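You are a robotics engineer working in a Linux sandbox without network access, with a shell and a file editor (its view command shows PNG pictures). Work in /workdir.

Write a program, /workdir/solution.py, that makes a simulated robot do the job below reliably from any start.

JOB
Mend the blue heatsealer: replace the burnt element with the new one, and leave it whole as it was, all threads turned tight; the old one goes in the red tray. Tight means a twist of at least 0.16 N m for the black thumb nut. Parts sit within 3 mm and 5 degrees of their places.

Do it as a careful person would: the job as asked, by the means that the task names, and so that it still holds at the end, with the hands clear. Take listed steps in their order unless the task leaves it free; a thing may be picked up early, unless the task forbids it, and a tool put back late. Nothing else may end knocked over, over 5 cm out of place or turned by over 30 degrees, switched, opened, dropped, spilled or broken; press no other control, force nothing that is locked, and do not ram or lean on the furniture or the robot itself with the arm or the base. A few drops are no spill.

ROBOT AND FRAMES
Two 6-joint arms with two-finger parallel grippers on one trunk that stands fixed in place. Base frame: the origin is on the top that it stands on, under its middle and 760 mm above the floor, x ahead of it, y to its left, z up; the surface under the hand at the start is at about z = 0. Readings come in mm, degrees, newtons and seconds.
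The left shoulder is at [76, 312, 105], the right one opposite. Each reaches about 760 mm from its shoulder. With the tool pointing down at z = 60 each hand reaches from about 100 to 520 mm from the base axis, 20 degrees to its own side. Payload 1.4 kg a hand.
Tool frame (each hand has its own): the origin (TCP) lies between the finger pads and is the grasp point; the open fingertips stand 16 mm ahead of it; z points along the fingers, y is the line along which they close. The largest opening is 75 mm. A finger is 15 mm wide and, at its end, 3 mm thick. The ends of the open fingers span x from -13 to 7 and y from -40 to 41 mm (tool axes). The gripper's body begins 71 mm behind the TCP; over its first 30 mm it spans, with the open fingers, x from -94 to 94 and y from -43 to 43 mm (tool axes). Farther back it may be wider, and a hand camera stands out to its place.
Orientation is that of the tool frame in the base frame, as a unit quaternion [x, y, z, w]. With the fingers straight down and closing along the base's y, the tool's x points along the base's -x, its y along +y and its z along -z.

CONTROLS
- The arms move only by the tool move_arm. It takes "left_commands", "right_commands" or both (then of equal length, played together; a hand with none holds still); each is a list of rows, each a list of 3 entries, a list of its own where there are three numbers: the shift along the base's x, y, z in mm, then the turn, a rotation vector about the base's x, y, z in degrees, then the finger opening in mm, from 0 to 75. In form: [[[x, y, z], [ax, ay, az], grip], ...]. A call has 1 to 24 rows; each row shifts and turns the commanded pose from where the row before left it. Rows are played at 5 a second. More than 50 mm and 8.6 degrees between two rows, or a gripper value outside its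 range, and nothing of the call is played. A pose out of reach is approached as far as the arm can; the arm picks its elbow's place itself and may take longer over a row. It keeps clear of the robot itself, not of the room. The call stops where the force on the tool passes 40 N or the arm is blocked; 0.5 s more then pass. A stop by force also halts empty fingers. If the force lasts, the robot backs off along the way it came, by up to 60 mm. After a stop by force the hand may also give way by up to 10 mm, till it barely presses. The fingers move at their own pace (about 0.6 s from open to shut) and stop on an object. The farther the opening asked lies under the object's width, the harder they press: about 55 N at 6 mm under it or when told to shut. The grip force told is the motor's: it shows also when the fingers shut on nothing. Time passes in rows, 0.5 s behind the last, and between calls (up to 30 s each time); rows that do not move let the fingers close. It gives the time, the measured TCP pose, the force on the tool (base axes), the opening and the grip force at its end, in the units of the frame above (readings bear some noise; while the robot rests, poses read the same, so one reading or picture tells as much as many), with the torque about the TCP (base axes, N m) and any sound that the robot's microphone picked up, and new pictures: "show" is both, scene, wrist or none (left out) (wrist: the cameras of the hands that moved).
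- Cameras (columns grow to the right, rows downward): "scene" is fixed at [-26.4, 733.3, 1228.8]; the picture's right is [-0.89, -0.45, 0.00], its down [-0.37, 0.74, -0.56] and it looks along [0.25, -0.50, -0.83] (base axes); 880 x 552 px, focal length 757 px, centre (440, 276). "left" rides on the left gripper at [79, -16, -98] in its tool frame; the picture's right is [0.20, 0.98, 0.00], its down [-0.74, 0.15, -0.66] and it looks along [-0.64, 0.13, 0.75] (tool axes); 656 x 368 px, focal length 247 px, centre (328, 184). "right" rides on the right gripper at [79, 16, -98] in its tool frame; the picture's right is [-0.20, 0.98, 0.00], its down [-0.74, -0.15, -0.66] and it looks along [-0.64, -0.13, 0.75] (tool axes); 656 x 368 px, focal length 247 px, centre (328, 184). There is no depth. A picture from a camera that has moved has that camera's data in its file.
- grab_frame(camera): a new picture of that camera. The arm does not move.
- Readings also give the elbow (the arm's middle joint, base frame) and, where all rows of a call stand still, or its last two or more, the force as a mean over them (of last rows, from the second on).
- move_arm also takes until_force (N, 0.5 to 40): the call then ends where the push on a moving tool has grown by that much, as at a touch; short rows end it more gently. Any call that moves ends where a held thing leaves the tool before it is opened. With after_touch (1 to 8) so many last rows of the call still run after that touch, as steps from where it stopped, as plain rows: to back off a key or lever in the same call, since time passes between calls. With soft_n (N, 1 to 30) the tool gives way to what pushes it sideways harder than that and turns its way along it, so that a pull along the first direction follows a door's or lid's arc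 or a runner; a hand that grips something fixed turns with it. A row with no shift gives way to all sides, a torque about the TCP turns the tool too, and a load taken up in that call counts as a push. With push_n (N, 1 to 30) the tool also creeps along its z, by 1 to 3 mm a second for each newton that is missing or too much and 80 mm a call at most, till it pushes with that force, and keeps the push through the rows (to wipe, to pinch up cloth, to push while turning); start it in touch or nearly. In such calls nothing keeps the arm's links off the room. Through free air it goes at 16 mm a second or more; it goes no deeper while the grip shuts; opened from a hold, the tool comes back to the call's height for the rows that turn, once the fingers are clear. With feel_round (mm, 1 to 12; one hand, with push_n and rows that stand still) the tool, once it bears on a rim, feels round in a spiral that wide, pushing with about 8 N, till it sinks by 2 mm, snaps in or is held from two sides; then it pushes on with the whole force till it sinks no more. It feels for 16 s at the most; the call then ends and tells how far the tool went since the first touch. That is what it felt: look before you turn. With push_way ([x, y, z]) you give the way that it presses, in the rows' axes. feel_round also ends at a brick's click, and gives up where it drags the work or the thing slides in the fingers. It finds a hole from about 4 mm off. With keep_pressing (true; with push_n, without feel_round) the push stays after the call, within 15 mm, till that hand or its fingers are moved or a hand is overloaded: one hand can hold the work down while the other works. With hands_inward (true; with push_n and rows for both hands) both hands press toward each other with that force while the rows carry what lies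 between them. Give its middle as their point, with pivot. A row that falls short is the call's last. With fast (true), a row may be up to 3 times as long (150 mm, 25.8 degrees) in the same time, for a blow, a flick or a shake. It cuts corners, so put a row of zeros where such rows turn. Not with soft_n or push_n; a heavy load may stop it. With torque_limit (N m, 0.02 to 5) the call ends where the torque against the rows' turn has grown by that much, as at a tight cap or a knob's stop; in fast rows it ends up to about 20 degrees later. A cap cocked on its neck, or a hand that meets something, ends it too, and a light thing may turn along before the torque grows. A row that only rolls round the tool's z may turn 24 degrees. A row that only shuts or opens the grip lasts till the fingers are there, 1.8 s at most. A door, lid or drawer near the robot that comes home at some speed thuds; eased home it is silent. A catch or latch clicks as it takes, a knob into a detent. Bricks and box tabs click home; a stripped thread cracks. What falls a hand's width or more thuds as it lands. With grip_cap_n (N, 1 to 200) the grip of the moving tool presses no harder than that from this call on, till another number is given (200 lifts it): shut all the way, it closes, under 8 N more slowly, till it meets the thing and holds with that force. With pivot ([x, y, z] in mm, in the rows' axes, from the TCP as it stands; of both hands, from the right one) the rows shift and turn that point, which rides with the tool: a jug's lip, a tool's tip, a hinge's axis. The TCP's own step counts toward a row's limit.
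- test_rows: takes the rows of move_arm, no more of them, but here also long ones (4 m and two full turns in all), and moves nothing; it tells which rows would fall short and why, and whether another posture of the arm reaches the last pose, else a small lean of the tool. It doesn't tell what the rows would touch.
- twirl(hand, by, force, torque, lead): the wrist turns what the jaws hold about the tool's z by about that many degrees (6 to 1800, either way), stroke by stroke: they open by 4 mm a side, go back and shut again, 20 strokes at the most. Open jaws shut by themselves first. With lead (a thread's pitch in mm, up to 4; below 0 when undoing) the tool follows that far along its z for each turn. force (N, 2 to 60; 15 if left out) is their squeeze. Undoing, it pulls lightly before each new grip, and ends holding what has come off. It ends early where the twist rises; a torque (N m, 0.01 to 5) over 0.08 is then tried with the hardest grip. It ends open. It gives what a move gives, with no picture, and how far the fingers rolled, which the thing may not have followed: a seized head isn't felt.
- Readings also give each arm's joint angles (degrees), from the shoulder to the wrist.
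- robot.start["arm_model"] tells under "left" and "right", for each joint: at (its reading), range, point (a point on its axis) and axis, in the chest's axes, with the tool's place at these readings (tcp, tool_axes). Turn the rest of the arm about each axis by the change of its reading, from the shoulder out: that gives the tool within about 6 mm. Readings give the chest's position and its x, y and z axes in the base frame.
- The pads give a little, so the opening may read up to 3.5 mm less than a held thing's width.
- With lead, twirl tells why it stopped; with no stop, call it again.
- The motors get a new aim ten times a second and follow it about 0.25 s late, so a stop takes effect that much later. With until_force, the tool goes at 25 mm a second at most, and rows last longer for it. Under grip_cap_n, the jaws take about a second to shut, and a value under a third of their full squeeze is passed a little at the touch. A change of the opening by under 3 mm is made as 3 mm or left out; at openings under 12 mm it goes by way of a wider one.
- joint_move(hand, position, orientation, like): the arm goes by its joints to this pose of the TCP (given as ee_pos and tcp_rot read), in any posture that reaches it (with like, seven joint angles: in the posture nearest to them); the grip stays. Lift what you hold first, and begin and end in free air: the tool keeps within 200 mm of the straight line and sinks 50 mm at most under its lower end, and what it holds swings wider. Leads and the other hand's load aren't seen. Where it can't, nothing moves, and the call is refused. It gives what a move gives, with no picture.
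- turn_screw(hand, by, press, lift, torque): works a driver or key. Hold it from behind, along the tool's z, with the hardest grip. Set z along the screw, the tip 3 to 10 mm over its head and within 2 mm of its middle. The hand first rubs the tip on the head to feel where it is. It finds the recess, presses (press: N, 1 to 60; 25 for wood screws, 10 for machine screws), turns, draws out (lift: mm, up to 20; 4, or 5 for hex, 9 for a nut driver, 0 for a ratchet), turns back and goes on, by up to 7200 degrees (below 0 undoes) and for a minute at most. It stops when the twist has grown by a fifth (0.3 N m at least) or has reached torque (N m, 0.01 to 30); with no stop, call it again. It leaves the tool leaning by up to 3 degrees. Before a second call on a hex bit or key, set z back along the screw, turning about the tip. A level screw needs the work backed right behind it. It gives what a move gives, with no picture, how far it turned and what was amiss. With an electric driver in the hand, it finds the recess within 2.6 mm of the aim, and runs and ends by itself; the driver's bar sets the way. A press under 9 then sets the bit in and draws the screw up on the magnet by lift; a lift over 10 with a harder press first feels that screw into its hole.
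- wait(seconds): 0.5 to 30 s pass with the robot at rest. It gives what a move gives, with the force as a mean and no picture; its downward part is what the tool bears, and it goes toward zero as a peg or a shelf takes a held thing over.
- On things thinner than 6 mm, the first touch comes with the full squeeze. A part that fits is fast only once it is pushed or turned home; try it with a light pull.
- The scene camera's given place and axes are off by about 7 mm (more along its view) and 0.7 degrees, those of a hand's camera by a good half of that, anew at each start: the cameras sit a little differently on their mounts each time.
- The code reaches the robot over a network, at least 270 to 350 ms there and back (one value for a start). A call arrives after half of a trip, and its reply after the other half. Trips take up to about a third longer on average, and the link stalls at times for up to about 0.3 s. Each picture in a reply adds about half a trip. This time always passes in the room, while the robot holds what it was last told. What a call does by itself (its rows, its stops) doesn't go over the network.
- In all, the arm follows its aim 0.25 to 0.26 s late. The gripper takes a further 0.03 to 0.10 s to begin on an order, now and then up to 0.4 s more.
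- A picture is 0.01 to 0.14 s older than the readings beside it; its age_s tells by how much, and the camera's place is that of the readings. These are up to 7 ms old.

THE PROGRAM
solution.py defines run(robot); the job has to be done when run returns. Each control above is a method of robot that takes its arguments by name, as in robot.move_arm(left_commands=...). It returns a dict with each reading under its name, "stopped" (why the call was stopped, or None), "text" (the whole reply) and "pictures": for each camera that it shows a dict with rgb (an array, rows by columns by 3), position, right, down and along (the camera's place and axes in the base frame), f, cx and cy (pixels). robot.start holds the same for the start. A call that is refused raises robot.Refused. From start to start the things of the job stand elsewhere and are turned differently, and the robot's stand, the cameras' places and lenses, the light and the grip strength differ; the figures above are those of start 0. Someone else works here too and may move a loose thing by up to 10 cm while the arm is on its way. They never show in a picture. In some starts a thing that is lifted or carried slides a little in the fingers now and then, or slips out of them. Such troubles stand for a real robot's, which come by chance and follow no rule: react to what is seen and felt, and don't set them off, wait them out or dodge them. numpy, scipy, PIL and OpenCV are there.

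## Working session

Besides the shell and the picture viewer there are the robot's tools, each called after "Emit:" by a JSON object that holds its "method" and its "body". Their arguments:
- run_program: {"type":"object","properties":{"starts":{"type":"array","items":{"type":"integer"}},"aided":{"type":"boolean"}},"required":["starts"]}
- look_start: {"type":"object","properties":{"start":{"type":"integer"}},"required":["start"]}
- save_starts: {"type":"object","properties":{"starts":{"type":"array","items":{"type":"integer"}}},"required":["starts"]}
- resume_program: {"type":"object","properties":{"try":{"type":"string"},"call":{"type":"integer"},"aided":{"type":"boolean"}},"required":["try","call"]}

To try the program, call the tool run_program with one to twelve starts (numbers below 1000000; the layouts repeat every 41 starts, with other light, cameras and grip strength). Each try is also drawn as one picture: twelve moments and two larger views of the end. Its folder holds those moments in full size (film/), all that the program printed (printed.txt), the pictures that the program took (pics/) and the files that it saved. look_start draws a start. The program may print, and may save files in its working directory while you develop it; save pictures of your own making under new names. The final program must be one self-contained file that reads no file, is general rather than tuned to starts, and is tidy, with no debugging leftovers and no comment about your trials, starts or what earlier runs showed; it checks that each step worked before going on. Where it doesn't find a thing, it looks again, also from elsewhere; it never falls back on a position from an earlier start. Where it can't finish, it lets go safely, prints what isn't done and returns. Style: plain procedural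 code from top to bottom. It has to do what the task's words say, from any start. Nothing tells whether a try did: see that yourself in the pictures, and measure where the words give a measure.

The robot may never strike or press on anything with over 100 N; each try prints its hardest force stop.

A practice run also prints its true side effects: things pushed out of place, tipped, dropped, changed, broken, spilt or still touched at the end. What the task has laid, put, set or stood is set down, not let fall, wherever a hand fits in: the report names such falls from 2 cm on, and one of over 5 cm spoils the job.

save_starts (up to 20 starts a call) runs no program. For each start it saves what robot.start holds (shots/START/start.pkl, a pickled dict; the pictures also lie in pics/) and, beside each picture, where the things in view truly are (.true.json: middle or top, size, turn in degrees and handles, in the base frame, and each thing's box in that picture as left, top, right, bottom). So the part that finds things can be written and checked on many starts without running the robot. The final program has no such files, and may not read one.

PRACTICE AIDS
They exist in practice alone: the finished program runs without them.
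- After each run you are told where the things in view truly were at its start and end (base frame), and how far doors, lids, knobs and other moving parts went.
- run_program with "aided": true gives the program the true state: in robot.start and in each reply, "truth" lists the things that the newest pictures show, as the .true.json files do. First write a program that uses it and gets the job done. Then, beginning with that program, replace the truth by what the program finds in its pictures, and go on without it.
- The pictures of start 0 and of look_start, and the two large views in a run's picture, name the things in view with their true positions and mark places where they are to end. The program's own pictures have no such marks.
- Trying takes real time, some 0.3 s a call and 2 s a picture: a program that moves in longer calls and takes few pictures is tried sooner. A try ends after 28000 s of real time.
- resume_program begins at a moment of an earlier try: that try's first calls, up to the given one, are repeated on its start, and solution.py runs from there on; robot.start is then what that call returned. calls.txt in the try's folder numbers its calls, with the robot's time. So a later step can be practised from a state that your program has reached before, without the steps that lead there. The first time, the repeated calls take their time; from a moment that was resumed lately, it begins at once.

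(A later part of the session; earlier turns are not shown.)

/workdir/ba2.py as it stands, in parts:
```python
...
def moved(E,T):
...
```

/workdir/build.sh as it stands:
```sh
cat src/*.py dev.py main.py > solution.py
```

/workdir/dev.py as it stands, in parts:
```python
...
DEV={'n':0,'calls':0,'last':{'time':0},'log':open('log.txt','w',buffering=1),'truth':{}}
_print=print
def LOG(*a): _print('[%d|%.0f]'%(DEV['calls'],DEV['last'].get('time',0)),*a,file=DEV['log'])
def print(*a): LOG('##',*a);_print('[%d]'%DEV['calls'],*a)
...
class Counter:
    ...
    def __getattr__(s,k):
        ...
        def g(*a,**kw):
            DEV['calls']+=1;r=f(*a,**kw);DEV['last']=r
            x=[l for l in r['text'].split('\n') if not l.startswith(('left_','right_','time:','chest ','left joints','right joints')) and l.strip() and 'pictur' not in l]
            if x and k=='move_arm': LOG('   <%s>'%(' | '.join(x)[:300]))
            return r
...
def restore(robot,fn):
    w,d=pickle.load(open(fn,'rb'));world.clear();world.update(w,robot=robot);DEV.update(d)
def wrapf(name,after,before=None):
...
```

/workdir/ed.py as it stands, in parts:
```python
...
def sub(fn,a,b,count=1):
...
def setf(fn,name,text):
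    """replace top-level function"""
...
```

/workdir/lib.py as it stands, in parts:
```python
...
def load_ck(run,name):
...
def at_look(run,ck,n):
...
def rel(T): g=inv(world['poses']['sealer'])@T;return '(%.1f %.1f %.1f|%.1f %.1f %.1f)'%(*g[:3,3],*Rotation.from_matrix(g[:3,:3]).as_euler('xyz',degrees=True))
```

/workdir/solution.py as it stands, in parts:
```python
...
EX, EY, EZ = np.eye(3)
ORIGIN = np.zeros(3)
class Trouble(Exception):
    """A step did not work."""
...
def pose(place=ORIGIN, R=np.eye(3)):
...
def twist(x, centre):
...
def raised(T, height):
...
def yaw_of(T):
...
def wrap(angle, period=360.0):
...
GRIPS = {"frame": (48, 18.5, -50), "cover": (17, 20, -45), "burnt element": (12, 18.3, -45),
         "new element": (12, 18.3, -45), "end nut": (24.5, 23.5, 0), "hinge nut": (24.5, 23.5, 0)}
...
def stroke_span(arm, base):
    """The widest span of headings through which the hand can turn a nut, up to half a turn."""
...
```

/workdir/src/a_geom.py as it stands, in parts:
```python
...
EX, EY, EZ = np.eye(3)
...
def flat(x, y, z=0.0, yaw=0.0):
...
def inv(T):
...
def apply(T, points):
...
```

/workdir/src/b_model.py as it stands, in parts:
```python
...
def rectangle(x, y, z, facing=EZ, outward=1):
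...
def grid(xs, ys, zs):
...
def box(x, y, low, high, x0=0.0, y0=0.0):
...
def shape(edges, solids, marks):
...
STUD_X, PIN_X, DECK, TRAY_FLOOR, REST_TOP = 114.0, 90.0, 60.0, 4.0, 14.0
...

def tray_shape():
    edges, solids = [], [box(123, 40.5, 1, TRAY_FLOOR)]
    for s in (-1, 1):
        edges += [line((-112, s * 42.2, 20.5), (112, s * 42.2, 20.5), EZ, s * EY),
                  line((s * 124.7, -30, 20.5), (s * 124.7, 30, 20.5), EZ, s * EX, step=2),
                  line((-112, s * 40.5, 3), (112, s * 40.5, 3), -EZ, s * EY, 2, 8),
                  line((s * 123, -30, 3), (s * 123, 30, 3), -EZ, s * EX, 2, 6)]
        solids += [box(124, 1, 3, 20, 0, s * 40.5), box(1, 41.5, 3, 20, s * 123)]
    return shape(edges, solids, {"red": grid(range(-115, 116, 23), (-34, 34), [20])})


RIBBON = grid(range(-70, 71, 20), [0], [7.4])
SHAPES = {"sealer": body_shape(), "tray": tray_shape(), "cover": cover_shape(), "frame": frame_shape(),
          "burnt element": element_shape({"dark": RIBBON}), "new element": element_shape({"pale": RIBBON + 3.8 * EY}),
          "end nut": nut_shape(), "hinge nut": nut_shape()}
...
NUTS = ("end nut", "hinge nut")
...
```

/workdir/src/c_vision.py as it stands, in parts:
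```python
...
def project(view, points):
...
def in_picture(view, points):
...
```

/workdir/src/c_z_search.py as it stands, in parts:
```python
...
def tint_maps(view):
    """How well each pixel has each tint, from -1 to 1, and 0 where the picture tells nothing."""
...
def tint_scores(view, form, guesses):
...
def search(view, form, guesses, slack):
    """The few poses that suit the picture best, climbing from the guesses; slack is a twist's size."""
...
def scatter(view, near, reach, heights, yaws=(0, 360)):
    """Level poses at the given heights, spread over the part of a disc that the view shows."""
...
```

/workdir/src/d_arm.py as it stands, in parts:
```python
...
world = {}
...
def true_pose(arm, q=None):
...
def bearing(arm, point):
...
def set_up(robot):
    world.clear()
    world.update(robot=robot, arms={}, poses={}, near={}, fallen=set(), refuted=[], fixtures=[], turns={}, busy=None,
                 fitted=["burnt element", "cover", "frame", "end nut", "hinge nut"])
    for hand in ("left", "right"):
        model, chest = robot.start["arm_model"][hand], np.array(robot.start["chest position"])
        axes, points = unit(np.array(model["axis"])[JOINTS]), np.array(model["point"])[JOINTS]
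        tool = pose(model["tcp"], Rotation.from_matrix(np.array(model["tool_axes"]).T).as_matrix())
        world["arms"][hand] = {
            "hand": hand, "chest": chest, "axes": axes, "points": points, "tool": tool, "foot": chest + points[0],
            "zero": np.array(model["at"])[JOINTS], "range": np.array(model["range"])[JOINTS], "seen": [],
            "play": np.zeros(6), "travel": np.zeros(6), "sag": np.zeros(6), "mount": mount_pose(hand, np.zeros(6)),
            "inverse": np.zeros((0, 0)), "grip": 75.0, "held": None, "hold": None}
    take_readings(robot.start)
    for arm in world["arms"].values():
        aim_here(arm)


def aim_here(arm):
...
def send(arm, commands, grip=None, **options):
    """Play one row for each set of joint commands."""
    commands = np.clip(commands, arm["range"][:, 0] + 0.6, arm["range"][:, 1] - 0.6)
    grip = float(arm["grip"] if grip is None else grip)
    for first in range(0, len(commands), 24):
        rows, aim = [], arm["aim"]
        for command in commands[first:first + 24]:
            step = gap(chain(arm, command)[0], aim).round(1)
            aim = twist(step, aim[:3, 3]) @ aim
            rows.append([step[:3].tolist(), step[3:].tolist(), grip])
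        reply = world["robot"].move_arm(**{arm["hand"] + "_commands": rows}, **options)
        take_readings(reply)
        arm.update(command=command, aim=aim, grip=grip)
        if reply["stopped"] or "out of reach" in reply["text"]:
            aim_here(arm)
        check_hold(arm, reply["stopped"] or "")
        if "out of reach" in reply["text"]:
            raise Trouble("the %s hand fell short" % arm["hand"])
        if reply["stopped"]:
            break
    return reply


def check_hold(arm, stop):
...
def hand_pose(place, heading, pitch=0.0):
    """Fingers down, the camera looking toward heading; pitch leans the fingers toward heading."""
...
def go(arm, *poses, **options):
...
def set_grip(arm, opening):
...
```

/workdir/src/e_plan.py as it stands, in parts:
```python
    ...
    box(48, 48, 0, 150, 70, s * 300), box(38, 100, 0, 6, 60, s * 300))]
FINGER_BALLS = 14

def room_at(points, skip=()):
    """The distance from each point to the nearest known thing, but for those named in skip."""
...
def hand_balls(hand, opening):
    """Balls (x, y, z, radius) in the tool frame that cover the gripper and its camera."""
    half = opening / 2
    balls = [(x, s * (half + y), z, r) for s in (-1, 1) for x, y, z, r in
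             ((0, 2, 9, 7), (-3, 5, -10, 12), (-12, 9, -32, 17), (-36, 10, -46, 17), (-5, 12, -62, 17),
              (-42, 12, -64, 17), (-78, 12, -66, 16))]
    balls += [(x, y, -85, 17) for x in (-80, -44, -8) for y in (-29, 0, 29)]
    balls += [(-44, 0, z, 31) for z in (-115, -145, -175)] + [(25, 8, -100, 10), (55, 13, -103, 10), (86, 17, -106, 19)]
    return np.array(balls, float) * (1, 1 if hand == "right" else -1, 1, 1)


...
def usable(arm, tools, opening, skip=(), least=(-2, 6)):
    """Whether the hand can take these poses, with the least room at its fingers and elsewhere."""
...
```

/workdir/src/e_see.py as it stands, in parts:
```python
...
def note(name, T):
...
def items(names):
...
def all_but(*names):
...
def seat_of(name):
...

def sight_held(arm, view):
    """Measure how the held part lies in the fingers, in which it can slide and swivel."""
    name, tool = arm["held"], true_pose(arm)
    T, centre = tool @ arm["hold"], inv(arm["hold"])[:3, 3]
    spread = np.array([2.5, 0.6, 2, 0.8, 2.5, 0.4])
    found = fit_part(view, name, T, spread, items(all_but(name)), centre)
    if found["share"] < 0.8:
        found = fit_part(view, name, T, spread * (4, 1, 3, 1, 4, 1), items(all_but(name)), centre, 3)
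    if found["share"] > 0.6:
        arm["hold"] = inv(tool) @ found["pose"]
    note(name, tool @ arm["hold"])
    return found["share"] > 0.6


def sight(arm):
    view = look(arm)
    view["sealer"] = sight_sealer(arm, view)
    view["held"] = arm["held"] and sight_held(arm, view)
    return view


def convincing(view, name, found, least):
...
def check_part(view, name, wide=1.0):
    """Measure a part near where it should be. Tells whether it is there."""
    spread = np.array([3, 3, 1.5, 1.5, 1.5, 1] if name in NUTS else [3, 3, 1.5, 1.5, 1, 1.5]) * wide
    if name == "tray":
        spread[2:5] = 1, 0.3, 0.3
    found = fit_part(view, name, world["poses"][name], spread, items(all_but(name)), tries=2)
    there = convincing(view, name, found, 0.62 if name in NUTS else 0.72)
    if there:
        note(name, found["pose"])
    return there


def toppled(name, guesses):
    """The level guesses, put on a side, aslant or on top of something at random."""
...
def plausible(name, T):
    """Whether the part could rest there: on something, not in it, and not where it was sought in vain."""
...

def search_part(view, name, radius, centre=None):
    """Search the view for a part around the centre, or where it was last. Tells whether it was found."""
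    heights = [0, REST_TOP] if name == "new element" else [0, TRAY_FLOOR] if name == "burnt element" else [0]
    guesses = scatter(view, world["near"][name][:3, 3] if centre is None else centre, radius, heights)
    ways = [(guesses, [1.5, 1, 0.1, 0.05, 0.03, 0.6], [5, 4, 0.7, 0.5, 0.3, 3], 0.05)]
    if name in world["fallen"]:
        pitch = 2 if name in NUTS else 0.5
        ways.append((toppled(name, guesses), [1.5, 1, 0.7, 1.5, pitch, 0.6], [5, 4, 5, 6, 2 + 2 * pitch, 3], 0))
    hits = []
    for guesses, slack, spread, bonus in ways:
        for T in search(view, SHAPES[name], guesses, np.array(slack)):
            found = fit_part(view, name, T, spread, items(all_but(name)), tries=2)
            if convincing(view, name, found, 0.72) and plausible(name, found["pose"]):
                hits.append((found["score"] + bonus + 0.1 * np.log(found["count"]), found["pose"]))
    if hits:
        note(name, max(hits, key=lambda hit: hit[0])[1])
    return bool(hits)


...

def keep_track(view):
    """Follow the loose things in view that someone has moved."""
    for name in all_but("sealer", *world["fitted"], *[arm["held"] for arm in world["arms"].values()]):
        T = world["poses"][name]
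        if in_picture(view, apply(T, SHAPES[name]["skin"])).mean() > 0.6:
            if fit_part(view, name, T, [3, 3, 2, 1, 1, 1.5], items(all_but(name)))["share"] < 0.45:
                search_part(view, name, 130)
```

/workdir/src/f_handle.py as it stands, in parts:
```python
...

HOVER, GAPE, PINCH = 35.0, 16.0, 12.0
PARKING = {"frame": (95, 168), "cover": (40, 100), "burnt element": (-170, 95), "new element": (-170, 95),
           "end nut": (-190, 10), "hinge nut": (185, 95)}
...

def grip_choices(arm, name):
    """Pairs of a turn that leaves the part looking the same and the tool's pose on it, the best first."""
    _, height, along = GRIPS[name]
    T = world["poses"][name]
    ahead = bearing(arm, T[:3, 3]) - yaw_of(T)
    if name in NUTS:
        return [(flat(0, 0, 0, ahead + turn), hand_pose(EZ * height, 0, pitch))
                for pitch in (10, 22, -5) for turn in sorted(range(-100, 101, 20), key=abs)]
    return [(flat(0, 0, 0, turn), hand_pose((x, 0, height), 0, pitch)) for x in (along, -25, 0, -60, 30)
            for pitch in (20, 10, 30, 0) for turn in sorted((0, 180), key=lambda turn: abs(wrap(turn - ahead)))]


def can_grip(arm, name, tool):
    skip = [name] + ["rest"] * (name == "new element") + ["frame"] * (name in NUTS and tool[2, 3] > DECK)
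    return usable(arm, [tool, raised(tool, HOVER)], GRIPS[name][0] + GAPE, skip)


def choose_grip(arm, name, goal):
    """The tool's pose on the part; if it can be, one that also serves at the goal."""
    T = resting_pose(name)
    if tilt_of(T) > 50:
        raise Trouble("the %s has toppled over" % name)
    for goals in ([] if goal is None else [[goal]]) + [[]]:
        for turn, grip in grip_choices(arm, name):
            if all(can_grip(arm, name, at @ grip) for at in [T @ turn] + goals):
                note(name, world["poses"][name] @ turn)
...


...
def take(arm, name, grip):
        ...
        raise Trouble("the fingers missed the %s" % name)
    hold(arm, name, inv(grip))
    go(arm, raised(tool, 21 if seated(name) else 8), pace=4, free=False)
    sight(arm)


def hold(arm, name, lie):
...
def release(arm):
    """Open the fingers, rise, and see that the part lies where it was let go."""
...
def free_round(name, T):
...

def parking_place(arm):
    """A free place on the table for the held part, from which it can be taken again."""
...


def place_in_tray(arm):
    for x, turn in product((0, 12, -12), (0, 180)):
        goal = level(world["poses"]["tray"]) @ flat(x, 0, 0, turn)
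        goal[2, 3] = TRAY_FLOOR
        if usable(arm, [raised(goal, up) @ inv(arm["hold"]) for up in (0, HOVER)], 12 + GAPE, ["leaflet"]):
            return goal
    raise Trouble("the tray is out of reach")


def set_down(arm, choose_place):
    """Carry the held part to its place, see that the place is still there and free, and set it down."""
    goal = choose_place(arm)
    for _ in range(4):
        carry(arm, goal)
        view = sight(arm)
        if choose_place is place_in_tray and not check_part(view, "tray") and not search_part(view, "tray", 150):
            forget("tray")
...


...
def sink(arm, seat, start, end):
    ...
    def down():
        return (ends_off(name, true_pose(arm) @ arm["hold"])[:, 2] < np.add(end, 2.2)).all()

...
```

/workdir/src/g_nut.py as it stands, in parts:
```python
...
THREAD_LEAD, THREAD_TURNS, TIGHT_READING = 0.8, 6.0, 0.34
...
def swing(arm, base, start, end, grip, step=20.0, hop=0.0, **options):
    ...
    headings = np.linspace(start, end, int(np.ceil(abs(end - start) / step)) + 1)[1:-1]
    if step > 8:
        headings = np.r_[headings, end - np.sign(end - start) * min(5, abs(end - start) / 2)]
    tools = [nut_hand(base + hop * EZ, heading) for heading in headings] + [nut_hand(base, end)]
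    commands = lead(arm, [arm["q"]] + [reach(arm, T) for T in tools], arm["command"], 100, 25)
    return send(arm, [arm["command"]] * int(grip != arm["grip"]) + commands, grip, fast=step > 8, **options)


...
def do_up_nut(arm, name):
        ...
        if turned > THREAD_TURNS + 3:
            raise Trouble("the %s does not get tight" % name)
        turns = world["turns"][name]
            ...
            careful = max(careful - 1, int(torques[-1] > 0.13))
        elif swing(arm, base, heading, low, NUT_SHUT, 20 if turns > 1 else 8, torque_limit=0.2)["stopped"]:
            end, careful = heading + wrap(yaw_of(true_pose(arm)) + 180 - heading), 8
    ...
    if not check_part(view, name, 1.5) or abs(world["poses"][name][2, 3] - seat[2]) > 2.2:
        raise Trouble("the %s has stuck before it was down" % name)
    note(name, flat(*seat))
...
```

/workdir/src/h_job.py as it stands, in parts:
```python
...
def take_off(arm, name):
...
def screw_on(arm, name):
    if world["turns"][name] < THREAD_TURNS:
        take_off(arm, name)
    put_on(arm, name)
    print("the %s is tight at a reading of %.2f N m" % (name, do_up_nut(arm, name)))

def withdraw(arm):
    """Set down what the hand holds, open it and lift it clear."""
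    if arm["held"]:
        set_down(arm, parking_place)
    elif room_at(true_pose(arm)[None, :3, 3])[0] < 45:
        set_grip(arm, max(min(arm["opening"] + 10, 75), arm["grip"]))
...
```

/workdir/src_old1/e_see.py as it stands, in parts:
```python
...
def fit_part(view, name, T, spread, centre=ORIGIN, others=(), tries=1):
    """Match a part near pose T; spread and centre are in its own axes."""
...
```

```bash
cd /workdir && cat > e1.py <<'E'
from ed import *
setf('b_model.py','tray_shape','''
def tray_shape():
    solids = [box(123, 40.5, 1, TRAY_FLOOR)]
    for s in (-1, 1):
        solids += [box(124, 1, 3, 21, 0, s * 40.5), box(1, 41.5, 3, 21, s * 123)]
    return shape([rectangle(124, 41.5, 21)], solids, {"red": grid(range(-115, 116, 23), (-34, 34), [20])})
''')
sub('b_model.py','RIBBON = grid','TRAY_HULL = np.r_[grid((-125, 125), (-35, 35), (3, 21)), grid((-118, 118), (-42.5, 42.5), (3, 21))]\nRIBBON = grid')
setf('e_see.py','sight_held','''
def sight_held(arm, view):
    """Measure how the held part lies in the fingers. A swivel too small to be sure of is left out."""
    name, tool = arm["held"], true_pose(arm)
    T, pads, others = tool @ arm["hold"], apply(inv(arm["hold"]), 12 * EZ), items(all_but(name))
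    found = fit_part(view, name, T, [8, 0.6, 5, 0.8, 8, 0.4], others, pads, 3)
    if abs(found["twist"][4]) < (5 if name in NUTS else 2 if "element" in name else 0.7):
        found = fit_part(view, name, T, [6, 0.6, 4, 0.8, 0.05, 0.4], others, pads, 3)
    if found["share"] > 0.6:
        arm["hold"] = inv(tool) @ found["pose"]
    note(name, tool @ arm["hold"])
''')
sub('e_see.py','''    view["held"] = arm["held"] and sight_held(arm, view)
''','''    if arm["held"]:
        sight_held(arm, view)
''')
sub('e_see.py','''    if name == "tray":
        spread[2:5] = 1, 0.3, 0.3
''','')
setf('e_see.py','search_part','''
def search_tray(view, guesses):
    """Lay the tray's outline over the red in the view. Tells whether the two agree."""
    red, rng = tint_maps(view)["red"], np.random.default_rng(0)

    def covered(T, swell=1.0):
        corners = project(view, apply(T, TRAY_HULL * swell)).round().astype(np.int32)
        values = red[cv2.fillConvexPoly(np.zeros(red.shape, np.uint8), cv2.convexHull(corners), 1) > 0]
        return np.array([values.sum(), np.count_nonzero(values)])

    best = list(guesses[np.argsort(-tint_scores(view, SHAPES["tray"], guesses))[:100]])
    for size in np.geomspace(30, 0.5, 12):
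        best = sorted(best, key=lambda T: -covered(T)[0])[:8]
        best += [T @ flat(*rng.normal(size=4) * size * (1, 0.3, 0, 0.25)) for T in best for _ in range(10)]
    inside = covered(best[0])
    around = covered(best[0], (1.2, 1.5, 1)) - inside
    there = inside[0] > max(0.5 * inside[1], 2000) and around[0] < -0.7 * around[1]
    if there:
        note("tray", best[0])
    return there


def search_part(view, name, radius, centre=None):
    """Search the view for a thing around the centre, or where it was last. Tells whether it was found."""
    heights = [0, REST_TOP] if name == "new element" else [0, TRAY_FLOOR] if name == "burnt element" else [0]
    guesses = scatter(view, world["near"][name][:3, 3] if centre is None else centre, radius, heights)
    if name == "tray":
        return len(guesses) > 200 and search_tray(view, guesses)
    ways = [(guesses, [1.5, 1, 0.1, 0.05, 0.03, 0.6], [5, 4, 0.7, 0.5, 0.3, 3], 0.05)]
    if name in world["fallen"]:
        pitch = 2 if name in NUTS else 0.5
        ways.append((toppled(name, guesses), [1.5, 1, 0.7, 1.5, pitch, 0.6], [5, 4, 5, 6, 2 + 2 * pitch, 3], 0))
    hits = []
    for guesses, slack, spread, bonus in ways:
        for T in search(view, SHAPES[name], guesses, np.array(slack)):
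            found = fit_part(view, name, T, spread, items(all_but(name)), tries=2)
            if convincing(view, name, found, 0.72) and plausible(name, found["pose"]):
                hits.append((found["score"] + bonus + 0.1 * np.log(found["count"]), found["pose"]))
    if hits:
        note(name, max(hits, key=lambda hit: hit[0])[1])
    return bool(hits)
''')
setf('e_see.py','keep_track','''
def keep_track(view):
    """Follow the loose things in view that someone has moved."""
    for name in all_but("sealer", *world["fitted"], *[arm["held"] for arm in world["arms"].values()]):
        T = world["poses"][name]
        if in_picture(view, apply(T, SHAPES[name]["skin"])).mean() > 0.6:
            if name == "tray" or fit_part(view, name, T, [3, 3, 2, 1, 1, 1.5], items(all_but(name)))["share"] < 0.45:
                search_part(view, name, 130)
''')
sub('f_handle.py','not check_part(view, "tray") and not search_part(view, "tray", 150)','not search_part(view, "tray", 150)')
sub('f_handle.py','(name in NUTS and tool[2, 3] > DECK)','bool(name in NUTS and tool[2, 3] > DECK)')
sub('f_handle.py','< np.add(end, 2.2)).all()','< np.add(end, (2.2, 5))).all()')
E
python e1.py; cat > t3.py <<'E'
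from lib import *
import time
for run in ('018_start4','018_start0','018_start6','018_start8','018_start18','018_start22'):
    for f in sorted(glob.glob('runs/%s/looks/*.pkl'%run))[:45]:
        n=int(f[-7:-4]);arm,v=at_look(run,2,n)
        Tt=world['poses']['sealer']@flat(-308,-40,0,90)
        fr=in_picture(v,apply(Tt,SHAPES['tray']['skin'])).mean()
        if fr<0.35: continue
        t=time.time();world['near']['tray']=Tt@flat(40,30)
        r=search_part(v,'tray',150)
        print(run[4:],n,'%.2f'%fr,arm['held'],r,rel(world['poses']['tray']) if r else '','%.1fs'%(time.time()-t))
E
python t3.py
```

```text
start4 2 0.72 None True (-308.6 -36.1 0.0|0.0 0.0 90.3) 0.3s
start4 4 0.78 None True (-309.4 -37.3 0.0|0.0 0.0 -90.2) 0.2s
start4 5 0.50 None True (-307.9 -37.7 0.0|0.0 0.0 -90.0) 0.2s
start4 6 0.78 None True (-308.1 -40.9 0.0|0.0 0.0 90.2) 0.2s
start4 7 0.89 None True (-312.8 -37.8 0.0|0.0 0.0 -90.1) 0.2s
start4 10 0.69 None True (-310.4 -38.6 0.0|0.0 0.0 89.9) 0.2s
start4 11 0.64 None True (-308.9 -39.8 0.0|0.0 0.0 -90.3) 0.2s
start4 13 0.76 end nut True (-311.2 -42.9 0.0|0.0 0.0 -90.2) 0.3s
start4 14 0.79 None True (-310.5 -39.4 0.0|0.0 0.0 90.1) 0.3s
start4 15 1.00 None True (-300.8 1.5 0.0|0.0 0.0 -96.3) 0.2s
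start4 16 0.54 None True (-310.4 -36.9 0.0|0.0 0.0 -89.2) 0.2s
start4 17 0.58 None False  0.2s
start4 20 0.41 None False  0.2s
start4 21 0.42 None False  0.2s
start4 38 0.58 burnt element True (-310.4 -39.9 0.0|0.0 0.0 -90.2) 0.3s
start4 39 0.52 burnt element True (-309.6 -40.8 0.0|0.0 0.0 -90.2) 0.2s
start4 40 0.67 None True (-310.7 -42.1 0.0|0.0 0.0 -90.9) 0.2s
start4 41 0.64 None True (-309.0 -41.7 0.0|0.0 0.0 90.0) 0.3s
start4 42 0.59 None True (-309.4 -40.9 0.0|0.0 0.0 90.0) 0.3s
start4 43 0.41 burnt element True (-304.8 -44.0 0.0|0.0 0.0 -89.4) 0.3s
start0 2 0.79 None True (-309.6 -36.9 0.0|0.0 0.0 -89.7) 0.2s
start0 4 0.68 None True (-308.2 -39.8 0.0|0.0 0.0 -90.1) 0.2s
start0 5 0.95 None True (-306.9 -39.5 0.0|0.0 0.0 -89.8) 0.3s
start0 6 1.00 None True (-308.6 -41.1 0.0|0.0 0.0 89.7) 0.3s
start0 8 0.69 None True (-310.3 -40.6 0.0|0.0 0.0 90.0) 0.2s
start0 9 0.91 None True (-310.7 -39.0 0.0|0.0 0.0 -89.9) 0.2s
start0 10 0.50 None True (-308.1 -36.0 0.0|0.0 0.0 91.1) 0.2s
start0 12 0.68 None True (-308.5 -39.7 0.0|0.0 0.0 -89.7) 0.2s
start0 13 0.64 None True (-307.3 -40.8 0.0|0.0 0.0 -89.7) 0.2s
start0 15 0.80 end nut True (-310.2 -36.5 0.0|0.0 0.0 90.2) 0.3s
start0 16 0.82 None True (-308.3 -38.8 0.0|0.0 0.0 90.5) 0.3s
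start0 17 0.97 None True (-286.2 -9.6 0.0|0.0 0.0 92.6) 0.2s
start0 18 0.51 None True (-311.2 -47.7 0.0|0.0 0.0 -89.4) 0.2s
start0 19 0.56 None False  0.2s
start0 40 0.50 burnt element True (-308.6 -39.9 0.0|0.0 0.0 -89.8) 0.3s
start0 41 0.64 None True (-308.6 -39.3 0.0|0.0 0.0 -89.8) 0.3s
start6 2 0.55 None True (-311.7 -41.7 0.0|0.0 0.0 89.5) 0.2s
start6 4 0.87 None True (-309.8 -38.2 0.0|0.0 0.0 -90.1) 0.2s
start6 5 0.71 None True (-306.7 -41.1 0.0|0.0 0.0 90.9) 0.2s
start6 6 0.97 None True (-305.7 -40.4 0.0|0.0 0.0 -89.7) 0.3s
start6 7 0.87 None True (-309.1 -41.0 0.0|0.0 0.0 -89.9) 0.2s
start6 8 0.91 None True (-310.2 -39.4 0.0|0.0 0.0 90.1) 0.2s
start6 9 0.40 None True (-308.4 -38.7 0.0|0.0 0.0 89.8) 0.3s
start6 11 0.68 None True (-309.7 -39.5 0.0|0.0 0.0 90.1) 0.2s
start6 12 0.63 None True (-308.6 -40.0 0.0|0.0 0.0 -89.6) 0.2s
start6 14 0.78 end nut True (-309.9 -38.6 0.0|0.0 0.0 -89.8) 0.3s
start6 15 0.79 None True (-308.9 -41.6 0.0|0.0 0.0 -89.7) 0.3s
start6 16 0.80 None True (-343.6 -87.8 0.0|0.0 0.0 -84.4) 0.2s
start6 17 0.79 None True (-316.6 -44.1 0.0|0.0 0.0 -90.5) 0.2s
start6 18 0.63 None False  0.2s
start6 25 0.54 None False  0.2s
start6 39 0.50 burnt element True (-308.6 -39.5 0.0|0.0 0.0 -90.0) 0.3s
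start6 40 0.62 None True (-308.6 -40.4 0.0|0.0 0.0 -89.9) 0.2s
start8 1 0.46 None True (-295.8 -45.8 0.0|0.0 0.0 88.4) 0.2s
start8 2 0.92 None True (-307.0 -38.7 0.0|0.0 0.0 -90.5) 0.2s
start8 4 0.90 None True (-310.9 -39.4 0.0|0.0 0.0 -90.4) 0.2s
start8 6 0.72 None True (-311.0 -41.6 0.0|0.0 0.0 -90.4) 0.2s
start8 7 0.46 None True (-308.5 -40.7 0.0|0.0 0.0 -89.3) 0.2s
start8 8 0.89 None True (-308.6 -40.5 0.0|0.0 0.0 89.9) 0.2s
start8 9 0.93 None True (-310.8 -39.3 0.0|0.0 0.0 -90.0) 0.2s
start8 10 0.63 None True (-308.7 -37.3 0.0|0.0 0.0 90.3) 0.3s
start8 12 0.47 None True (-310.4 -40.8 0.0|0.0 0.0 -90.3) 0.2s
start8 13 0.40 None True (-308.5 -39.9 0.0|0.0 0.0 -89.7) 0.2s
start8 15 0.78 end nut True (-310.8 -45.0 0.0|0.0 0.0 89.7) 0.3s
start8 16 0.77 None True (-307.9 -39.3 0.0|0.0 0.0 -89.6) 0.3s
start8 17 0.57 None True (-301.9 -27.5 0.0|0.0 0.0 87.9) 0.2s
start8 18 0.85 None True (-310.1 -43.3 0.0|0.0 0.0 89.7) 0.2s
start8 19 0.57 None False  0.2s
start8 40 0.52 burnt element True (-308.6 -39.9 0.0|0.0 0.0 -89.8) 0.3s
start8 41 0.63 None True (-307.9 -38.7 0.0|0.0 0.0 -89.7) 0.3sTraceback (most recent call last):
  File "/workdir/t3.py", line 5, in <module>
    n=int(f[-7:-4]);arm,v=at_look(run,2,n)
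                          ~~~~~~~^^^^^^^^^
  File "/workdir/lib.py", line 36, in at_look
    load_ck(run,ck);v=load_look(glob.glob('/workdir/runs/%s*'%run)[0]+'/looks/%03d.pkl'%n);d=v['d']
    ~~~~~~~^^^^^^^^
  File "/workdir/lib.py", line 34, in load_ck
    w,d=pickle.load(open(glob.glob('/workdir/runs/%s*'%run)[0]+'/ck_%s.pkl'%name,'rb'));world.clear();world.update(w);return world
                    ~~~~^^^^^^^^^^^^^^^^^^^^^^^^^^^^^^^^^^^^^^^^^^^^^^^^^^^^^^^^^^^^^^
FileNotFoundError: [Errno 2] No such file or directory: '/workdir/runs/018_start18/ck_2.pkl'
```

```bash
cd /workdir && cat > e2.py <<'E'
from ed import *
sub('e_plan.py','''             ((0, 2, 9, 7), (-3, 5, -10, 12), (-12, 9, -32, 17), (-36, 10, -46, 17), (-5, 12, -62, 17),
              (-42, 12, -64, 17), (-78, 12, -66, 16))]''','''             ((0, 2, 9, 7), (-1, 2, -9, 9), (-16, 1, -12, 9), (-2, 5, -28, 11), (-25, 3, -29, 12), (-2, 11, -45, 12),
              (-36, 7, -46, 16), (-5, 12, -62, 16), (-42, 12, -64, 17), (-78, 12, -66, 16))]''')
sub('e_plan.py','FINGER_BALLS = 14','FINGER_BALLS = 20')
sub('d_arm.py','''        arm.update(command=command, aim=aim, grip=grip)
        if reply["stopped"] or "out of reach" in reply["text"]:
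            aim_here(arm)
        check_hold(arm, reply["stopped"] or "")
        if "out of reach" in reply["text"]:
            raise''','''        arm.update(command=command, aim=aim, grip=grip)
        short = "out of reach" in reply["text"]
        if reply["stopped"] or short:
            aim_here(arm)
        check_hold(arm, reply["stopped"] or "")
        if short and np.abs(command - arm["q"]).max() > 6:
            raise''')
setf('f_handle.py','grip_choices','''
def grip_choices(arm, name):
    """Pairs of a turn that leaves the part looking the same and the tool's pose on it, the best first."""
    width, height, along = GRIPS[name]
    T = world["poses"][name]
    ahead = bearing(arm, T[:3, 3]) - yaw_of(T)
    if name in NUTS:
        return [(flat(0, 0, 0, ahead + turn), hand_pose(EZ * height, 0, pitch))
                for pitch in (10, 22, -5) for turn in sorted(range(-100, 101, 20), key=abs)]
    roll = np.degrees(8 / (width + GAPE))
    leans = [np.eye(4)] + [twist(np.array([0, 0, 3.3, s * roll, 0, 0]), PAD_HEIGHT * EZ) for s in (-1, 1)]
    return [(flat(0, 0, 0, turn), lean @ hand_pose((x, 0, height), 0, pitch))
            for places in ((along, -25), (0, -60, 30)) for lean in leans for x in places for pitch in (20, 10, 30, 0)
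            for turn in sorted((0, 180), key=lambda turn: abs(wrap(turn - ahead)))]


def squared(grip):
    """The grip once the shutting fingers have rolled the part square to themselves."""
    return twist(np.r_[ORIGIN, -np.degrees(np.arcsin(grip[2, 1])) * EX], PAD_HEIGHT * EZ) @ grip
''')
sub('f_handle.py','HOVER, GAPE, PINCH = 35.0, 16.0, 12.0','HOVER, GAPE, PINCH, PAD_HEIGHT = 35.0, 16.0, 12.0, 5.0')
sub('f_handle.py','''            if all(can_grip(arm, name, at @ grip) for at in [T @ turn] + goals):''','''            if can_grip(arm, name, T @ turn @ grip) and all(can_grip(arm, name, at @ squared(grip)) for at in goals):''')
sub('f_handle.py','hold(arm, name, inv(grip))','hold(arm, name, inv(squared(grip)))')
setf('f_handle.py','parking_place','''
def lowest_height(arm):
    """The height at which the held part lies level when it or the fingertips meet the ground."""
    return max(0.0, -apply(inv(arm["hold"]), [[-6, 0, 13], [5, 0, 15]])[:, 2].min())


def parking_place(arm):
    """A free place on the table for the held part, from which it can be taken again."""
    name, sealer = arm["held"], world["poses"]["sealer"]
    wish = np.array([*PARKING[name], lowest_height(arm)])
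    for shift in sorted(grid(range(-300, 301, 15), range(-90, 151, 10), [0]), key=np.linalg.norm):
        T = sealer @ pose(wish + shift)
        turns = [bearing(arm, T[:3, 3]) - yaw_of(T) + turn for turn in (0, -30, 30, -60, 60)] if name in NUTS else [0]
        if free_round(name, T) > 20:
            for goal in (T @ flat(0, 0, 0, turn) for turn in turns):
                if usable(arm, [raised(goal, up) @ inv(arm["hold"]) for up in (0, HOVER)], GRIPS[name][0] + GAPE, least=(-2, 11)):
                    return goal
    raise Trouble("there is no free place for the %s" % name)
''')
setf('f_handle.py','place_in_tray','''
def place_in_tray(arm):
    for x, turn in product((0, 12, -12), (0, 180)):
        goal = world["poses"]["tray"] @ flat(x, 0, TRAY_FLOOR + lowest_height(arm), turn)
        if usable(arm, [raised(goal, up) @ inv(arm["hold"]) for up in (0, HOVER)], 12 + GAPE, ["leaflet"]):
            return goal
    raise Trouble("the tray is out of reach")
''')
sub('f_handle.py','    for _ in range(4):\n        go(arm, over_seat','    for _ in range(3):\n        go(arm, over_seat')
sub('e_see.py','''        if in_picture(view, apply(T, SHAPES[name]["skin"])).mean() > 0.6:
''','''        close = np.linalg.norm((T - view["pose"])[:3, 3]) < 400
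        if close and in_picture(view, apply(T, SHAPES[name]["skin"])).mean() > 0.6:
''')
setf('h_job.py','withdraw','''
def let_go(arm):
    """Lower the held part on to whatever is under it and open the fingers."""
    name = arm["held"]
    for _ in range(3):
        room = room_at(apply(world["poses"][name], SHAPES[name]["skin"]), [name]).min()
        go(arm, raised(true_pose(arm), -max(room, 0)), pace=4, free=False)
    world["fallen"].add(name)
    release(arm)


def withdraw(arm):
    """Set down what the hand holds, open it and lift it clear."""
    if arm["held"]:
        try:
            return set_down(arm, parking_place)
        except Trouble as trouble:
            print("trouble:", trouble)
    if arm["held"]:
        let_go(arm)
    elif room_at(true_pose(arm)[None, :3, 3])[0] < 45:
        set_grip(arm, max(min(arm["opening"] + 10, 75), arm["grip"]))
        go(arm, raised(true_pose(arm), 30), pace=12)
''')
sub('dev.py',"DEV['calls']+=1;r=f(*a,**kw)","assert DEV['last'].get('time',0)<CAP,'time cap'\n            DEV['calls']+=1;r=f(*a,**kw)")
sub('dev.py',"_print=print","CAP=1700\n_print=print")
E
python e2.py; echo "RESUME=('018_start8',9);LAST=99" > main.py; sh build.sh; python -c "import ast;ast.parse(open('solution.py').read())"; python - <<'E'
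from lib import *
load_ck('018_start6',7);arm=world['arms']['right'];S=world['poses']['sealer']
for y in (75,68,63):
    note('cover',S@flat(68,y));world['fitted']=['new element']
    try:
        g=choose_grip(arm,'cover',seat_of('cover'));print(y,g[:3,3],np.degrees(np.arcsin(g[2,1])),squared(g)[:3,3],squared(g)[:3,1])
    except Trouble as e: print(y,e)
for ck,h,n in ((1,'right','end nut'),(3,'left','hinge nut')):
    load_ck('018_start6',ck);print(stroke_span(world['arms'][h],seat_of(n)[:3,3]))
E
```

```text
75 [-45.     3.6   22.86] -13.889885942565412 [-45.    -0.79  23.2 ] [0. 1. 0.]
68 [-45.     3.6   22.86] -13.889885942565412 [-45.    -0.79  23.2 ] [0. 1. 0.]
63 [-45.     3.6   22.86] -13.889885942565412 [-45.    -0.79  23.2 ] [0. 1. 0.]
(np.float64(-51.79482336571732), np.float64(128.20517663428268))
(np.float64(-67.54509909587927), np.float64(52.454900904120734))
```

Emit:
{"method": "resume_program", "body": {"try": "018_start8", "call": 331, "aided": true}}

```text
start 8: the program ran to its end; ended at 1701 s after 469 calls; force stops 0; side effects: none; picture: runs/019_start8/film.png
truly, at the start (base frame, mm): element middle [210.0, -230.0, 18.0], turned -90.0 degrees; brown element cover middle [350.0, -62.0, 65.0], turned -90.0 degrees; clamp frame middle [350.0, -62.0, 68.0], turned -90.0 degrees; black thumb nut middle [350.0, 52.0, 73.0], turned -90.0 degrees; black thumb nut middle [350.0, -176.0, 73.0], turned -90.0 degrees; burnt element middle [350.0, -62.0, 64.0], turned -90.0 degrees; scrap tray top [390.0, -370.0, 4.0], turned 0.0 degrees; red tray middle [390.0, -370.0, 11.0], turned 0.0 degrees; leaflet middle [542.0, -80.0, 133.0], turned -97.0 degrees; blue heatsealer middle [344.0, 54.0, 167.0], turned -90.0 degrees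; bead basin middle [726.0, 306.0, 36.0], turned -84.0 degrees; bag of mixed beads middle [726.0, 306.0, 20.0], turned 90.0 degrees; bag of mixed beads middle [737.0, 324.0, 55.0], turned 140.0 degrees; cream flask middle [722.0, 472.0, 73.0], turned 90.0 degrees; filled white mailer middle [377.0, 741.0, 23.0], turned 90.0 degrees
truly, at the end (base frame, mm): element middle [350.0, -62.0, 64.0], turned -90.0 degrees; brown element cover middle [350.0, -62.0, 65.0], turned -90.0 degrees; clamp frame middle [350.0, -62.0, 68.0], turned -90.0 degrees; black thumb nut middle [255.0, 124.0, 8.0], turned -91.0 degrees; black thumb nut middle [350.0, -177.0, 75.0], turned -112.0 degrees; burnt element middle [394.0, -372.0, 8.0], turned 180.0 degrees; scrap tray top [390.0, -370.0, 4.0], turned 0.0 degrees; blue heatsealer middle [344.0, 53.0, 167.0], turned -90.0 degrees; leaflet middle [542.0, -80.0, 133.0], turned -97.0 degrees; red tray middle [390.0, -370.0, 11.0], turned 0.0 degrees; filled white mailer middle [377.0, 741.0, 23.0], turned 90.0 degrees
[409] trouble: row 2 steps farther than a row can; nothing moved
[525] trouble: row 2 steps farther than a row can; nothing moved
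[650] trouble: row 2 steps farther than a row can; nothing moved
[783] trouble: row 2 steps farther than a row can; nothing moved
[800] Traceback (most recent call last):
  File "solution.py", line 1771, in run
    if not persist(step,world['arms'][hand],name): print('NOT DONE',index);break
           ~~~~~~~^^^^^^^^^^^^^^^^^^^^^^^^^^^^^^^
  File "solution.py", line 1761, in persist
    checkpoint(str(i));LOG('=====',STEPS[i][0]);return _persist(step,arm,name)
                                                       ~~~~~~~~^^^^^^^^^^^^^^^
  File "solution.py", line 1666, in persist
    step(arm, name)
    ~~~~^^^^^^^^^^^
  File "solution.py", line 1623, in screw_on
    take_off(arm, name)
    ~~~~~~~~^^^^^^^^^^^
  File "solution.py", line 1580, in take_off
    lift_off(arm, name)
    ~~~~~~~~^^^^^^^^^^^
  File "solution.py", line 1566, in lift_off
    return undo_nut(arm, name)
  File "solution.py", line 1464, in undo_nut
    swing(arm, base, low, high, NUT_SHUT)
    ~~~~~^^^^^^^^^^^^^^^^^^^^^^^^^^^^^^^^
  File "solution.py", line 1739, in g
    r=f(*a,**k);m=after(r,b,*a,**k)
  File "solution.py", line 1425, in swing
    return send(arm, [arm["command"]] * int(grip != arm["grip"]) + commands, grip, fast=step > 8, **options)
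  File "solution.py", line 685, in send
    reply = world["robot"].move_arm(**{arm["hand"] + "_commands": rows}, **options)
  File "solution.py", line 1724, in g
    assert DEV['last'].get('time',0)<CAP,'time cap'
           ^^^^^^^^^^^^^^^^^^^^^^^^^^^^^
AssertionError: time cap
```

```bash
cd /workdir && grep -v "sealer sp" runs/019_start8/log.txt | cut -c1-190 | head -64
```

```text
[331|0] == checkpoint 9 call 331 look 68
[331|0] ===== screw the end nut on
[331|0]   span -66 114
[331|0]   grip end nut x 0 pitch 10 at (-189.9 10.1 0.4|0.2 0.4 -80.0)
[331|0]   plan 4
[333|666]     check end nut False 0.00 n0 (-189.9 9.9 0.4|0.2 0.4 -80.0) [([255.0, 124.0, 8.0], -91.0, 0), ([255.0, -209.0, 8.0], -10.0, 0)]
[333|666]     check end nut False 0.00 n0 (-189.9 10.1 0.4|0.2 0.4 -80.0) [([255.0, 124.0, 8.0], -91.0, 0), ([255.0, -209.0, 8.0], -10.0, 0)]
[333|666]     SEARCH end nut None [([255.0, 124.0, 8.0], -91.0, 0), ([255.0, -209.0, 8.0], -10.0, 0)]
[335|671]     SEARCH end nut (-192.1 -191.9 -0.4|0.1 -0.1 70.6) [([255.0, 124.0, 8.0], -91.0, 0), ([255.0, -209.0, 8.0], -10.0, 0)]
[337|676]     SEARCH end nut None [([255.0, 124.0, 8.0], -91.0, 0), ([255.0, -209.0, 8.0], -10.0, 0)]
[339|682]     SEARCH end nut None [([255.0, 124.0, 8.0], -91.0, 0), ([255.0, -209.0, 8.0], -10.0, 0)]
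[341|687]     SEARCH end nut (-147.3 94.7 -0.2|0.2 -0.2 -48.9) [([255.0, 124.0, 8.0], -91.0, 0), ([255.0, -209.0, 8.0], -10.0, 0)]
[343|692]     SEARCH end nut (-147.2 95.0 0.1|-0.1 -0.1 -32.6) [([255.0, 124.0, 8.0], -91.0, 0), ([255.0, -209.0, 8.0], -10.0, 0)]
[343|692]   grip end nut x 0 pitch 10 at (-147.2 95.0 0.1|-0.0 -0.1 -64.2)
[343|692]   plan 4
[345|699]     check end nut True 0.90 n56 (-147.4 94.8 0.1|0.1 0.1 -64.2) [([255.0, 124.0, 8.0], -91.0, 0), ([255.0, -209.0, 8.0], -10.0, 0)]
[347|701]     check end nut True 0.91 n60 (-147.2 94.7 0.1|0.2 0.2 -64.2) [([255.0, 124.0, 8.0], -91.0, 0), ([255.0, -209.0, 8.0], -10.0, 0)]
[352|709]     held end nut 0.98 n42 (-146.5 94.4 10.2|0.1 -0.1 -64.2) slid [-0.5 -0.3  1.7  0.   0.   0. ] [([255.0, 124.0, 8.0], -91.0, 0), ([256.0, -209.0, 18.0], -10.0, 0)]
[352|709]   took end nut opening 24.6 {7 calls}
[353|713]   carried to (-114.0 0.0 83.5|0.0 0.0 -66.3) at (-112.3 0.5 90.2|0.0 -0.0 -65.6) {1 calls}
[355|716]     held end nut 1.00 n43 (-112.5 0.4 82.3|0.2 0.2 -66.0) slid [ 0.  -0.1 -0.1  0.   0.   0. ] [([255.0, 124.0, 8.0], -91.0, 0), ([350.0, -174.0, 90.0], -12.0, 0)]
[359|721]       creep True want [ 0.6  0.9 14.  -0.6 -0.9 14. ] got [ 0.9  1.3 14.5 -0.3 -0.5 14.5] F [ 0.8  0.6 -0.8] {4 calls}
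[360|722]     held end nut 1.00 n43 (-113.7 0.2 79.3|-0.1 -0.1 -66.2) slid [ 0.1 -0.  -0.   0.   0.   0. ] [([255.0, 124.0, 8.0], -91.0, 0), ([350.0, -175.0, 87.0], -12.0, 0)]
[360|722]       creep True want [ 0.6  0.9 14.  -0.6 -0.9 14. ] got [ 0.9  1.1 14.3 -0.3 -0.7 14.3] F [-0.2 -0.7 -0.3]
[362|725]       creep True want [ 0.6  0.9 11.7 -0.6 -0.9 11.7] got [ 1.3  0.7 12.4  0.1 -1.1 12.4] F [-1.2  0.1  0.4] {2 calls}
[365|728]       creep False want [ 0.6  0.9  9.3 -0.6 -0.9  9.3] got [ 0.9  1.   7.6 -0.3 -0.8  7.5] F [ 0.5  0.9 -0.6] {3 calls}
[365|728]       creep True want [ 0.6  0.9  7.  -0.6 -0.9  7. ] got [ 0.9  1.   7.6 -0.3 -0.8  7.5] F [ 0.5  0.9 -0.6]
[366|730]     held end nut 1.00 n43 (-113.8 0.4 72.3|-0.1 0.5 -66.2) slid [-0.1  0.   0.1  0.   0.  -0. ] [([255.0, 124.0, 8.0], -91.0, 0), ([350.0, -175.0, 80.0], -12.0, 1)]
[366|730]   sink (7.0, 7.0) True {6 calls}
[369|734]       creep False want [ 0.6  0.9  4.8 -0.6 -0.9  4.8] got [ 0.8  1.1  4.8 -0.4 -0.8  4.8] F [ 1.6 -2.   0.2] {3 calls}
[370|735]     held end nut 1.00 n43 (-114.3 0.0 69.9|-0.1 -0.2 -66.4) slid [ 0.  0. -0.  0.  0. -0.] [([255.0, 124.0, 8.0], -91.0, 0), ([350.0, -176.0, 78.0], -13.0, 0)]
[370|735]   sink (4.8, 4.8) True {4 calls}
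[373|740]     check end nut True 0.98 n64 (-114.3 0.2 70.0|0.1 0.3 -66.4) [([255.0, 124.0, 8.0], -91.0, 0), ([350.0, -176.0, 78.0], -13.0, 0)]
[373|740]   span -66 114
[375|744]     check end nut True 0.99 n62 (-114.4 0.3 70.0|0.2 0.5 -66.4) [([255.0, 124.0, 8.0], -91.0, 0), ([350.0, -176.0, 78.0], -13.0, 0)]
[376|747]       swing 24>-66 open [ 0.1  0.9 -1.2  0.1] F [1.7 0.1 0.6] M 0.02 o 33.6 {1 calls}
[378|753]       swing -66>114 open [ 1.5  0.5  1.3 -0. ] F [-0.2  0.9  0.1] M -0.03 o 33.6 {1 calls}
[384|763]       swing 114>-66 shut [ 0.6 -0.8  1.   0.2] F [ 0.7 -0.2  2.9] M 0.05 o 24.6 {1 calls}
[385|767]       swing -66>114 open [ 1.   0.7 -1.4  0.2] F [ 0.4 -0.1  1.1] M -0.07 o 34.6 {1 calls}
[386|770]       swing 114>-66 shut [0.1 0.  1.3 0.2] F [1.7 1.1 3.7] M 0.05 o 24.6 {1 calls}
[387|773]       swing -66>114 open [ 0.5  0.9 -1.6 -0.2] F [1.1 0.2 0.4] M -0.03 o 34.6 {1 calls}
[388|777]       swing 114>-66 shut [ 0.6 -0.6  0.6  0.5] F [0.3 0.1 1.2] M 0.05 o 24.6 {1 calls}
[389|780]       swing -66>114 open [ 2.1  1.9 -0.4 -0. ] F [1.  0.6 1.1] M -0.02 o 34.6 {1 calls}
[391|785]       swing 114>-66 shut [ 1.  -1.1 -0.8  0.3] F [ 0.4 -0.5  0.1] M 0.02 o 24.6 {1 calls}
[392|788]       swing -66>114 open [ 0.8  0.9 -0.4 -0. ] F [0.3 0.4 0.7] M -0.01 o 34.4 {1 calls}
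[393|791]       swing 114>-66 shut [ 0.9 -1.1  0.5  0.2] F [1.6 1.4 2. ] M 0.02 o 24.6 {1 calls}
[394|795]       swing -66>114 open [ 0.8  1.8 -1.2 -0.2] F [0.9 0.1 0. ] M -0.01 o 34.4 {1 calls}
[397|800]       swing 114>-66 shut [ 0.7 -1.2  0.   0.1] F [ 0.3 -0.2  1.3] M 0.02 o 24.6 {1 calls}
[398|804]       swing -66>114 open [ 0.7  0.8 -1.9 -0.2] F [-0.5  0.3  0.9] M -0.01 o 34.4 {1 calls}
[399|807]       swing 114>-66 shut [ 0.9 -0.7 -0.5  0.3] F [-0.4  0.  -0.7] M 0.05 o 24.6 {1 calls}
[400|810]       swing -66>114 open [ 1.1  1.1 -0.9 -0. ] F [0.4 0.9 0.9] M -0.06 o 34.4 {1 calls}
[401|814]       swing 114>-66 shut [ 1.3 -1.   0.1  0.5] F [0.8 0.5 0.4] M 0.06 o 24.4 {1 calls}
[402|817]       swing -66>114 open [ 1.4  1.5  0.  -0. ] F [-0.1 -0.6  1.2] M -0.02 o 34.4 {1 calls}
[404|822]       swing 114>-66 shut [ 1.1 -1.2 -0.5  0.2] F [1.8 1.  0. ] M 0.05 o 24.4 {1 calls}
[405|825]       swing -66>114 open [ 0.   1.5 -1.4 -0. ] F [0.8 1.3 1.4] M -0.02 o 34.4 {1 calls}
[406|828]       swing 114>-66 shut [ 1.3 -1.9 -0.4  0.1] F [-0.8 -0.4  0.1] M 0.04 o 24.4 {1 calls}
[407|832]       swing -66>114 open [ 1.6  1.3 -0.2 -0. ] F [ 0.4 -0.4  0.9] M -0.03 o 34.4 {1 calls}
[409|833] ## trouble: row 2 steps farther than a row can; nothing moved
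[411|836]   span -66 114
[413|842]     check end nut True 0.93 n58 (-114.2 0.1 65.7|0.1 0.2 -90.5) [([255.0, 124.0, 8.0], -91.0, 0), ([350.0, -176.0, 74.0], -15.0, 0)]
[414|845]       swing 24>114 open [-1.  -0.5 -0.1  0.1] F [0.1 0.7 1.4] M 0.00 o 34.4 {1 calls}
[416|851]       swing 114>-66 open [ 2.   1.5 -1.3  0. ] F [0.4 0.5 0.2] M 0.04 o 34.4 {1 calls}
[420|859]       swing -66>114 shut [ 0.3 -1.9  1.  -0.4] F [ 2.9 -0.9  2. ] M -0.06 o 24.4 {1 calls}
[421|862]       swing 114>-66 open [ 1.5  1.2 -1.3  0.1] F [ 0.2 -0.2  0.7] M 0.01 o 34.4 {1 calls}
```

```bash
cd /workdir && cat > e3.py <<'E'
from ed import *
sub('g_nut.py','''    if step > 8:
        headings''','''    fast = step > 8
    if fast:
        headings''')
sub('g_nut.py','''arm["command"], 100, 25)''','''arm["command"], 45, 25 if fast else 8.2)''')
sub('g_nut.py','''fast=step > 8, **options''','''fast=fast, **options''')
sub('g_nut.py','20 if turns > 1 else 8,','20 if turns > 1 else 7,')
sub('g_nut.py','''            raise Trouble("the %s does not get tight" % name)''','''            world["jammed"].add(name)
            raise Trouble("the %s does not get tight" % name)''')
sub('g_nut.py','''        raise Trouble("the %s has stuck before it was down" % name)''','''        world["jammed"].add(name)
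        raise Trouble("the %s has stuck before it was down" % name)''')
sub('h_job.py','''    if world["turns"][name] < THREAD_TURNS:
        take_off(arm, name)
''','''    if name in world["jammed"]:
        take_off(arm, name)
        world["jammed"].remove(name)
''')
sub('d_arm.py','fallen=set(), refuted=[], fixtures=[], turns={}, busy=None,\n                 fitted','fallen=set(), jammed=set(), refuted=[], fixtures=[], turns={},\n                 busy=None, fitted')
sub('dev.py',"world.update(w,robot=robot);","world.update(w,robot=robot);world.setdefault('jammed',set());")
E
python e3.py; sh build.sh
```

```text
(no output)
```

Emit:
{"method": "resume_program", "body": {"try": "018_start8", "call": 331, "aided": true}}

```text
start 8: the program ran to its end; ended at 1111 s after 211 calls; force stops 0; side effects: none; picture: runs/020_start8/film.png
truly, at the start (base frame, mm): element middle [210.0, -230.0, 18.0], turned -90.0 degrees; brown element cover middle [350.0, -62.0, 65.0], turned -90.0 degrees; clamp frame middle [350.0, -62.0, 68.0], turned -90.0 degrees; black thumb nut middle [350.0, 52.0, 73.0], turned -90.0 degrees; black thumb nut middle [350.0, -176.0, 73.0], turned -90.0 degrees; burnt element middle [350.0, -62.0, 64.0], turned -90.0 degrees; scrap tray top [390.0, -370.0, 4.0], turned 0.0 degrees; red tray middle [390.0, -370.0, 11.0], turned 0.0 degrees; leaflet middle [542.0, -80.0, 133.0], turned -97.0 degrees; blue heatsealer middle [344.0, 54.0, 167.0], turned -90.0 degrees; bead basin middle [726.0, 306.0, 36.0], turned -84.0 degrees; bag of mixed beads middle [726.0, 306.0, 20.0], turned 90.0 degrees; bag of mixed beads middle [737.0, 324.0, 55.0], turned 140.0 degrees; cream flask middle [722.0, 472.0, 73.0], turned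 90.0 degrees; filled white mailer middle [377.0, 741.0, 23.0], turned 90.0 degrees
truly, at the end (base frame, mm): element middle [350.0, -61.0, 64.0], turned -90.0 degrees; brown element cover middle [349.0, -61.0, 65.0], turned -90.0 degrees; clamp frame middle [350.0, -61.0, 68.0], turned -90.0 degrees; black thumb nut middle [350.0, 52.0, 73.0], turned -128.0 degrees; black thumb nut middle [350.0, -176.0, 73.0], turned -51.0 degrees; burnt element middle [394.0, -372.0, 8.0], turned 180.0 degrees; scrap tray top [390.0, -370.0, 4.0], turned 0.0 degrees; red tray middle [390.0, -370.0, 11.0], turned 0.0 degrees; filled white mailer middle [377.0, 741.0, 23.0], turned 90.0 degrees; leaflet middle [542.0, -80.0, 133.0], turned -97.0 degrees; blue heatsealer middle [344.0, 54.0, 167.0], turned -90.0 degrees
[429] the end nut is tight at a reading of 0.38 N m
[540] the hinge nut is tight at a reading of 0.36 N m
[542] ALL DONE
```

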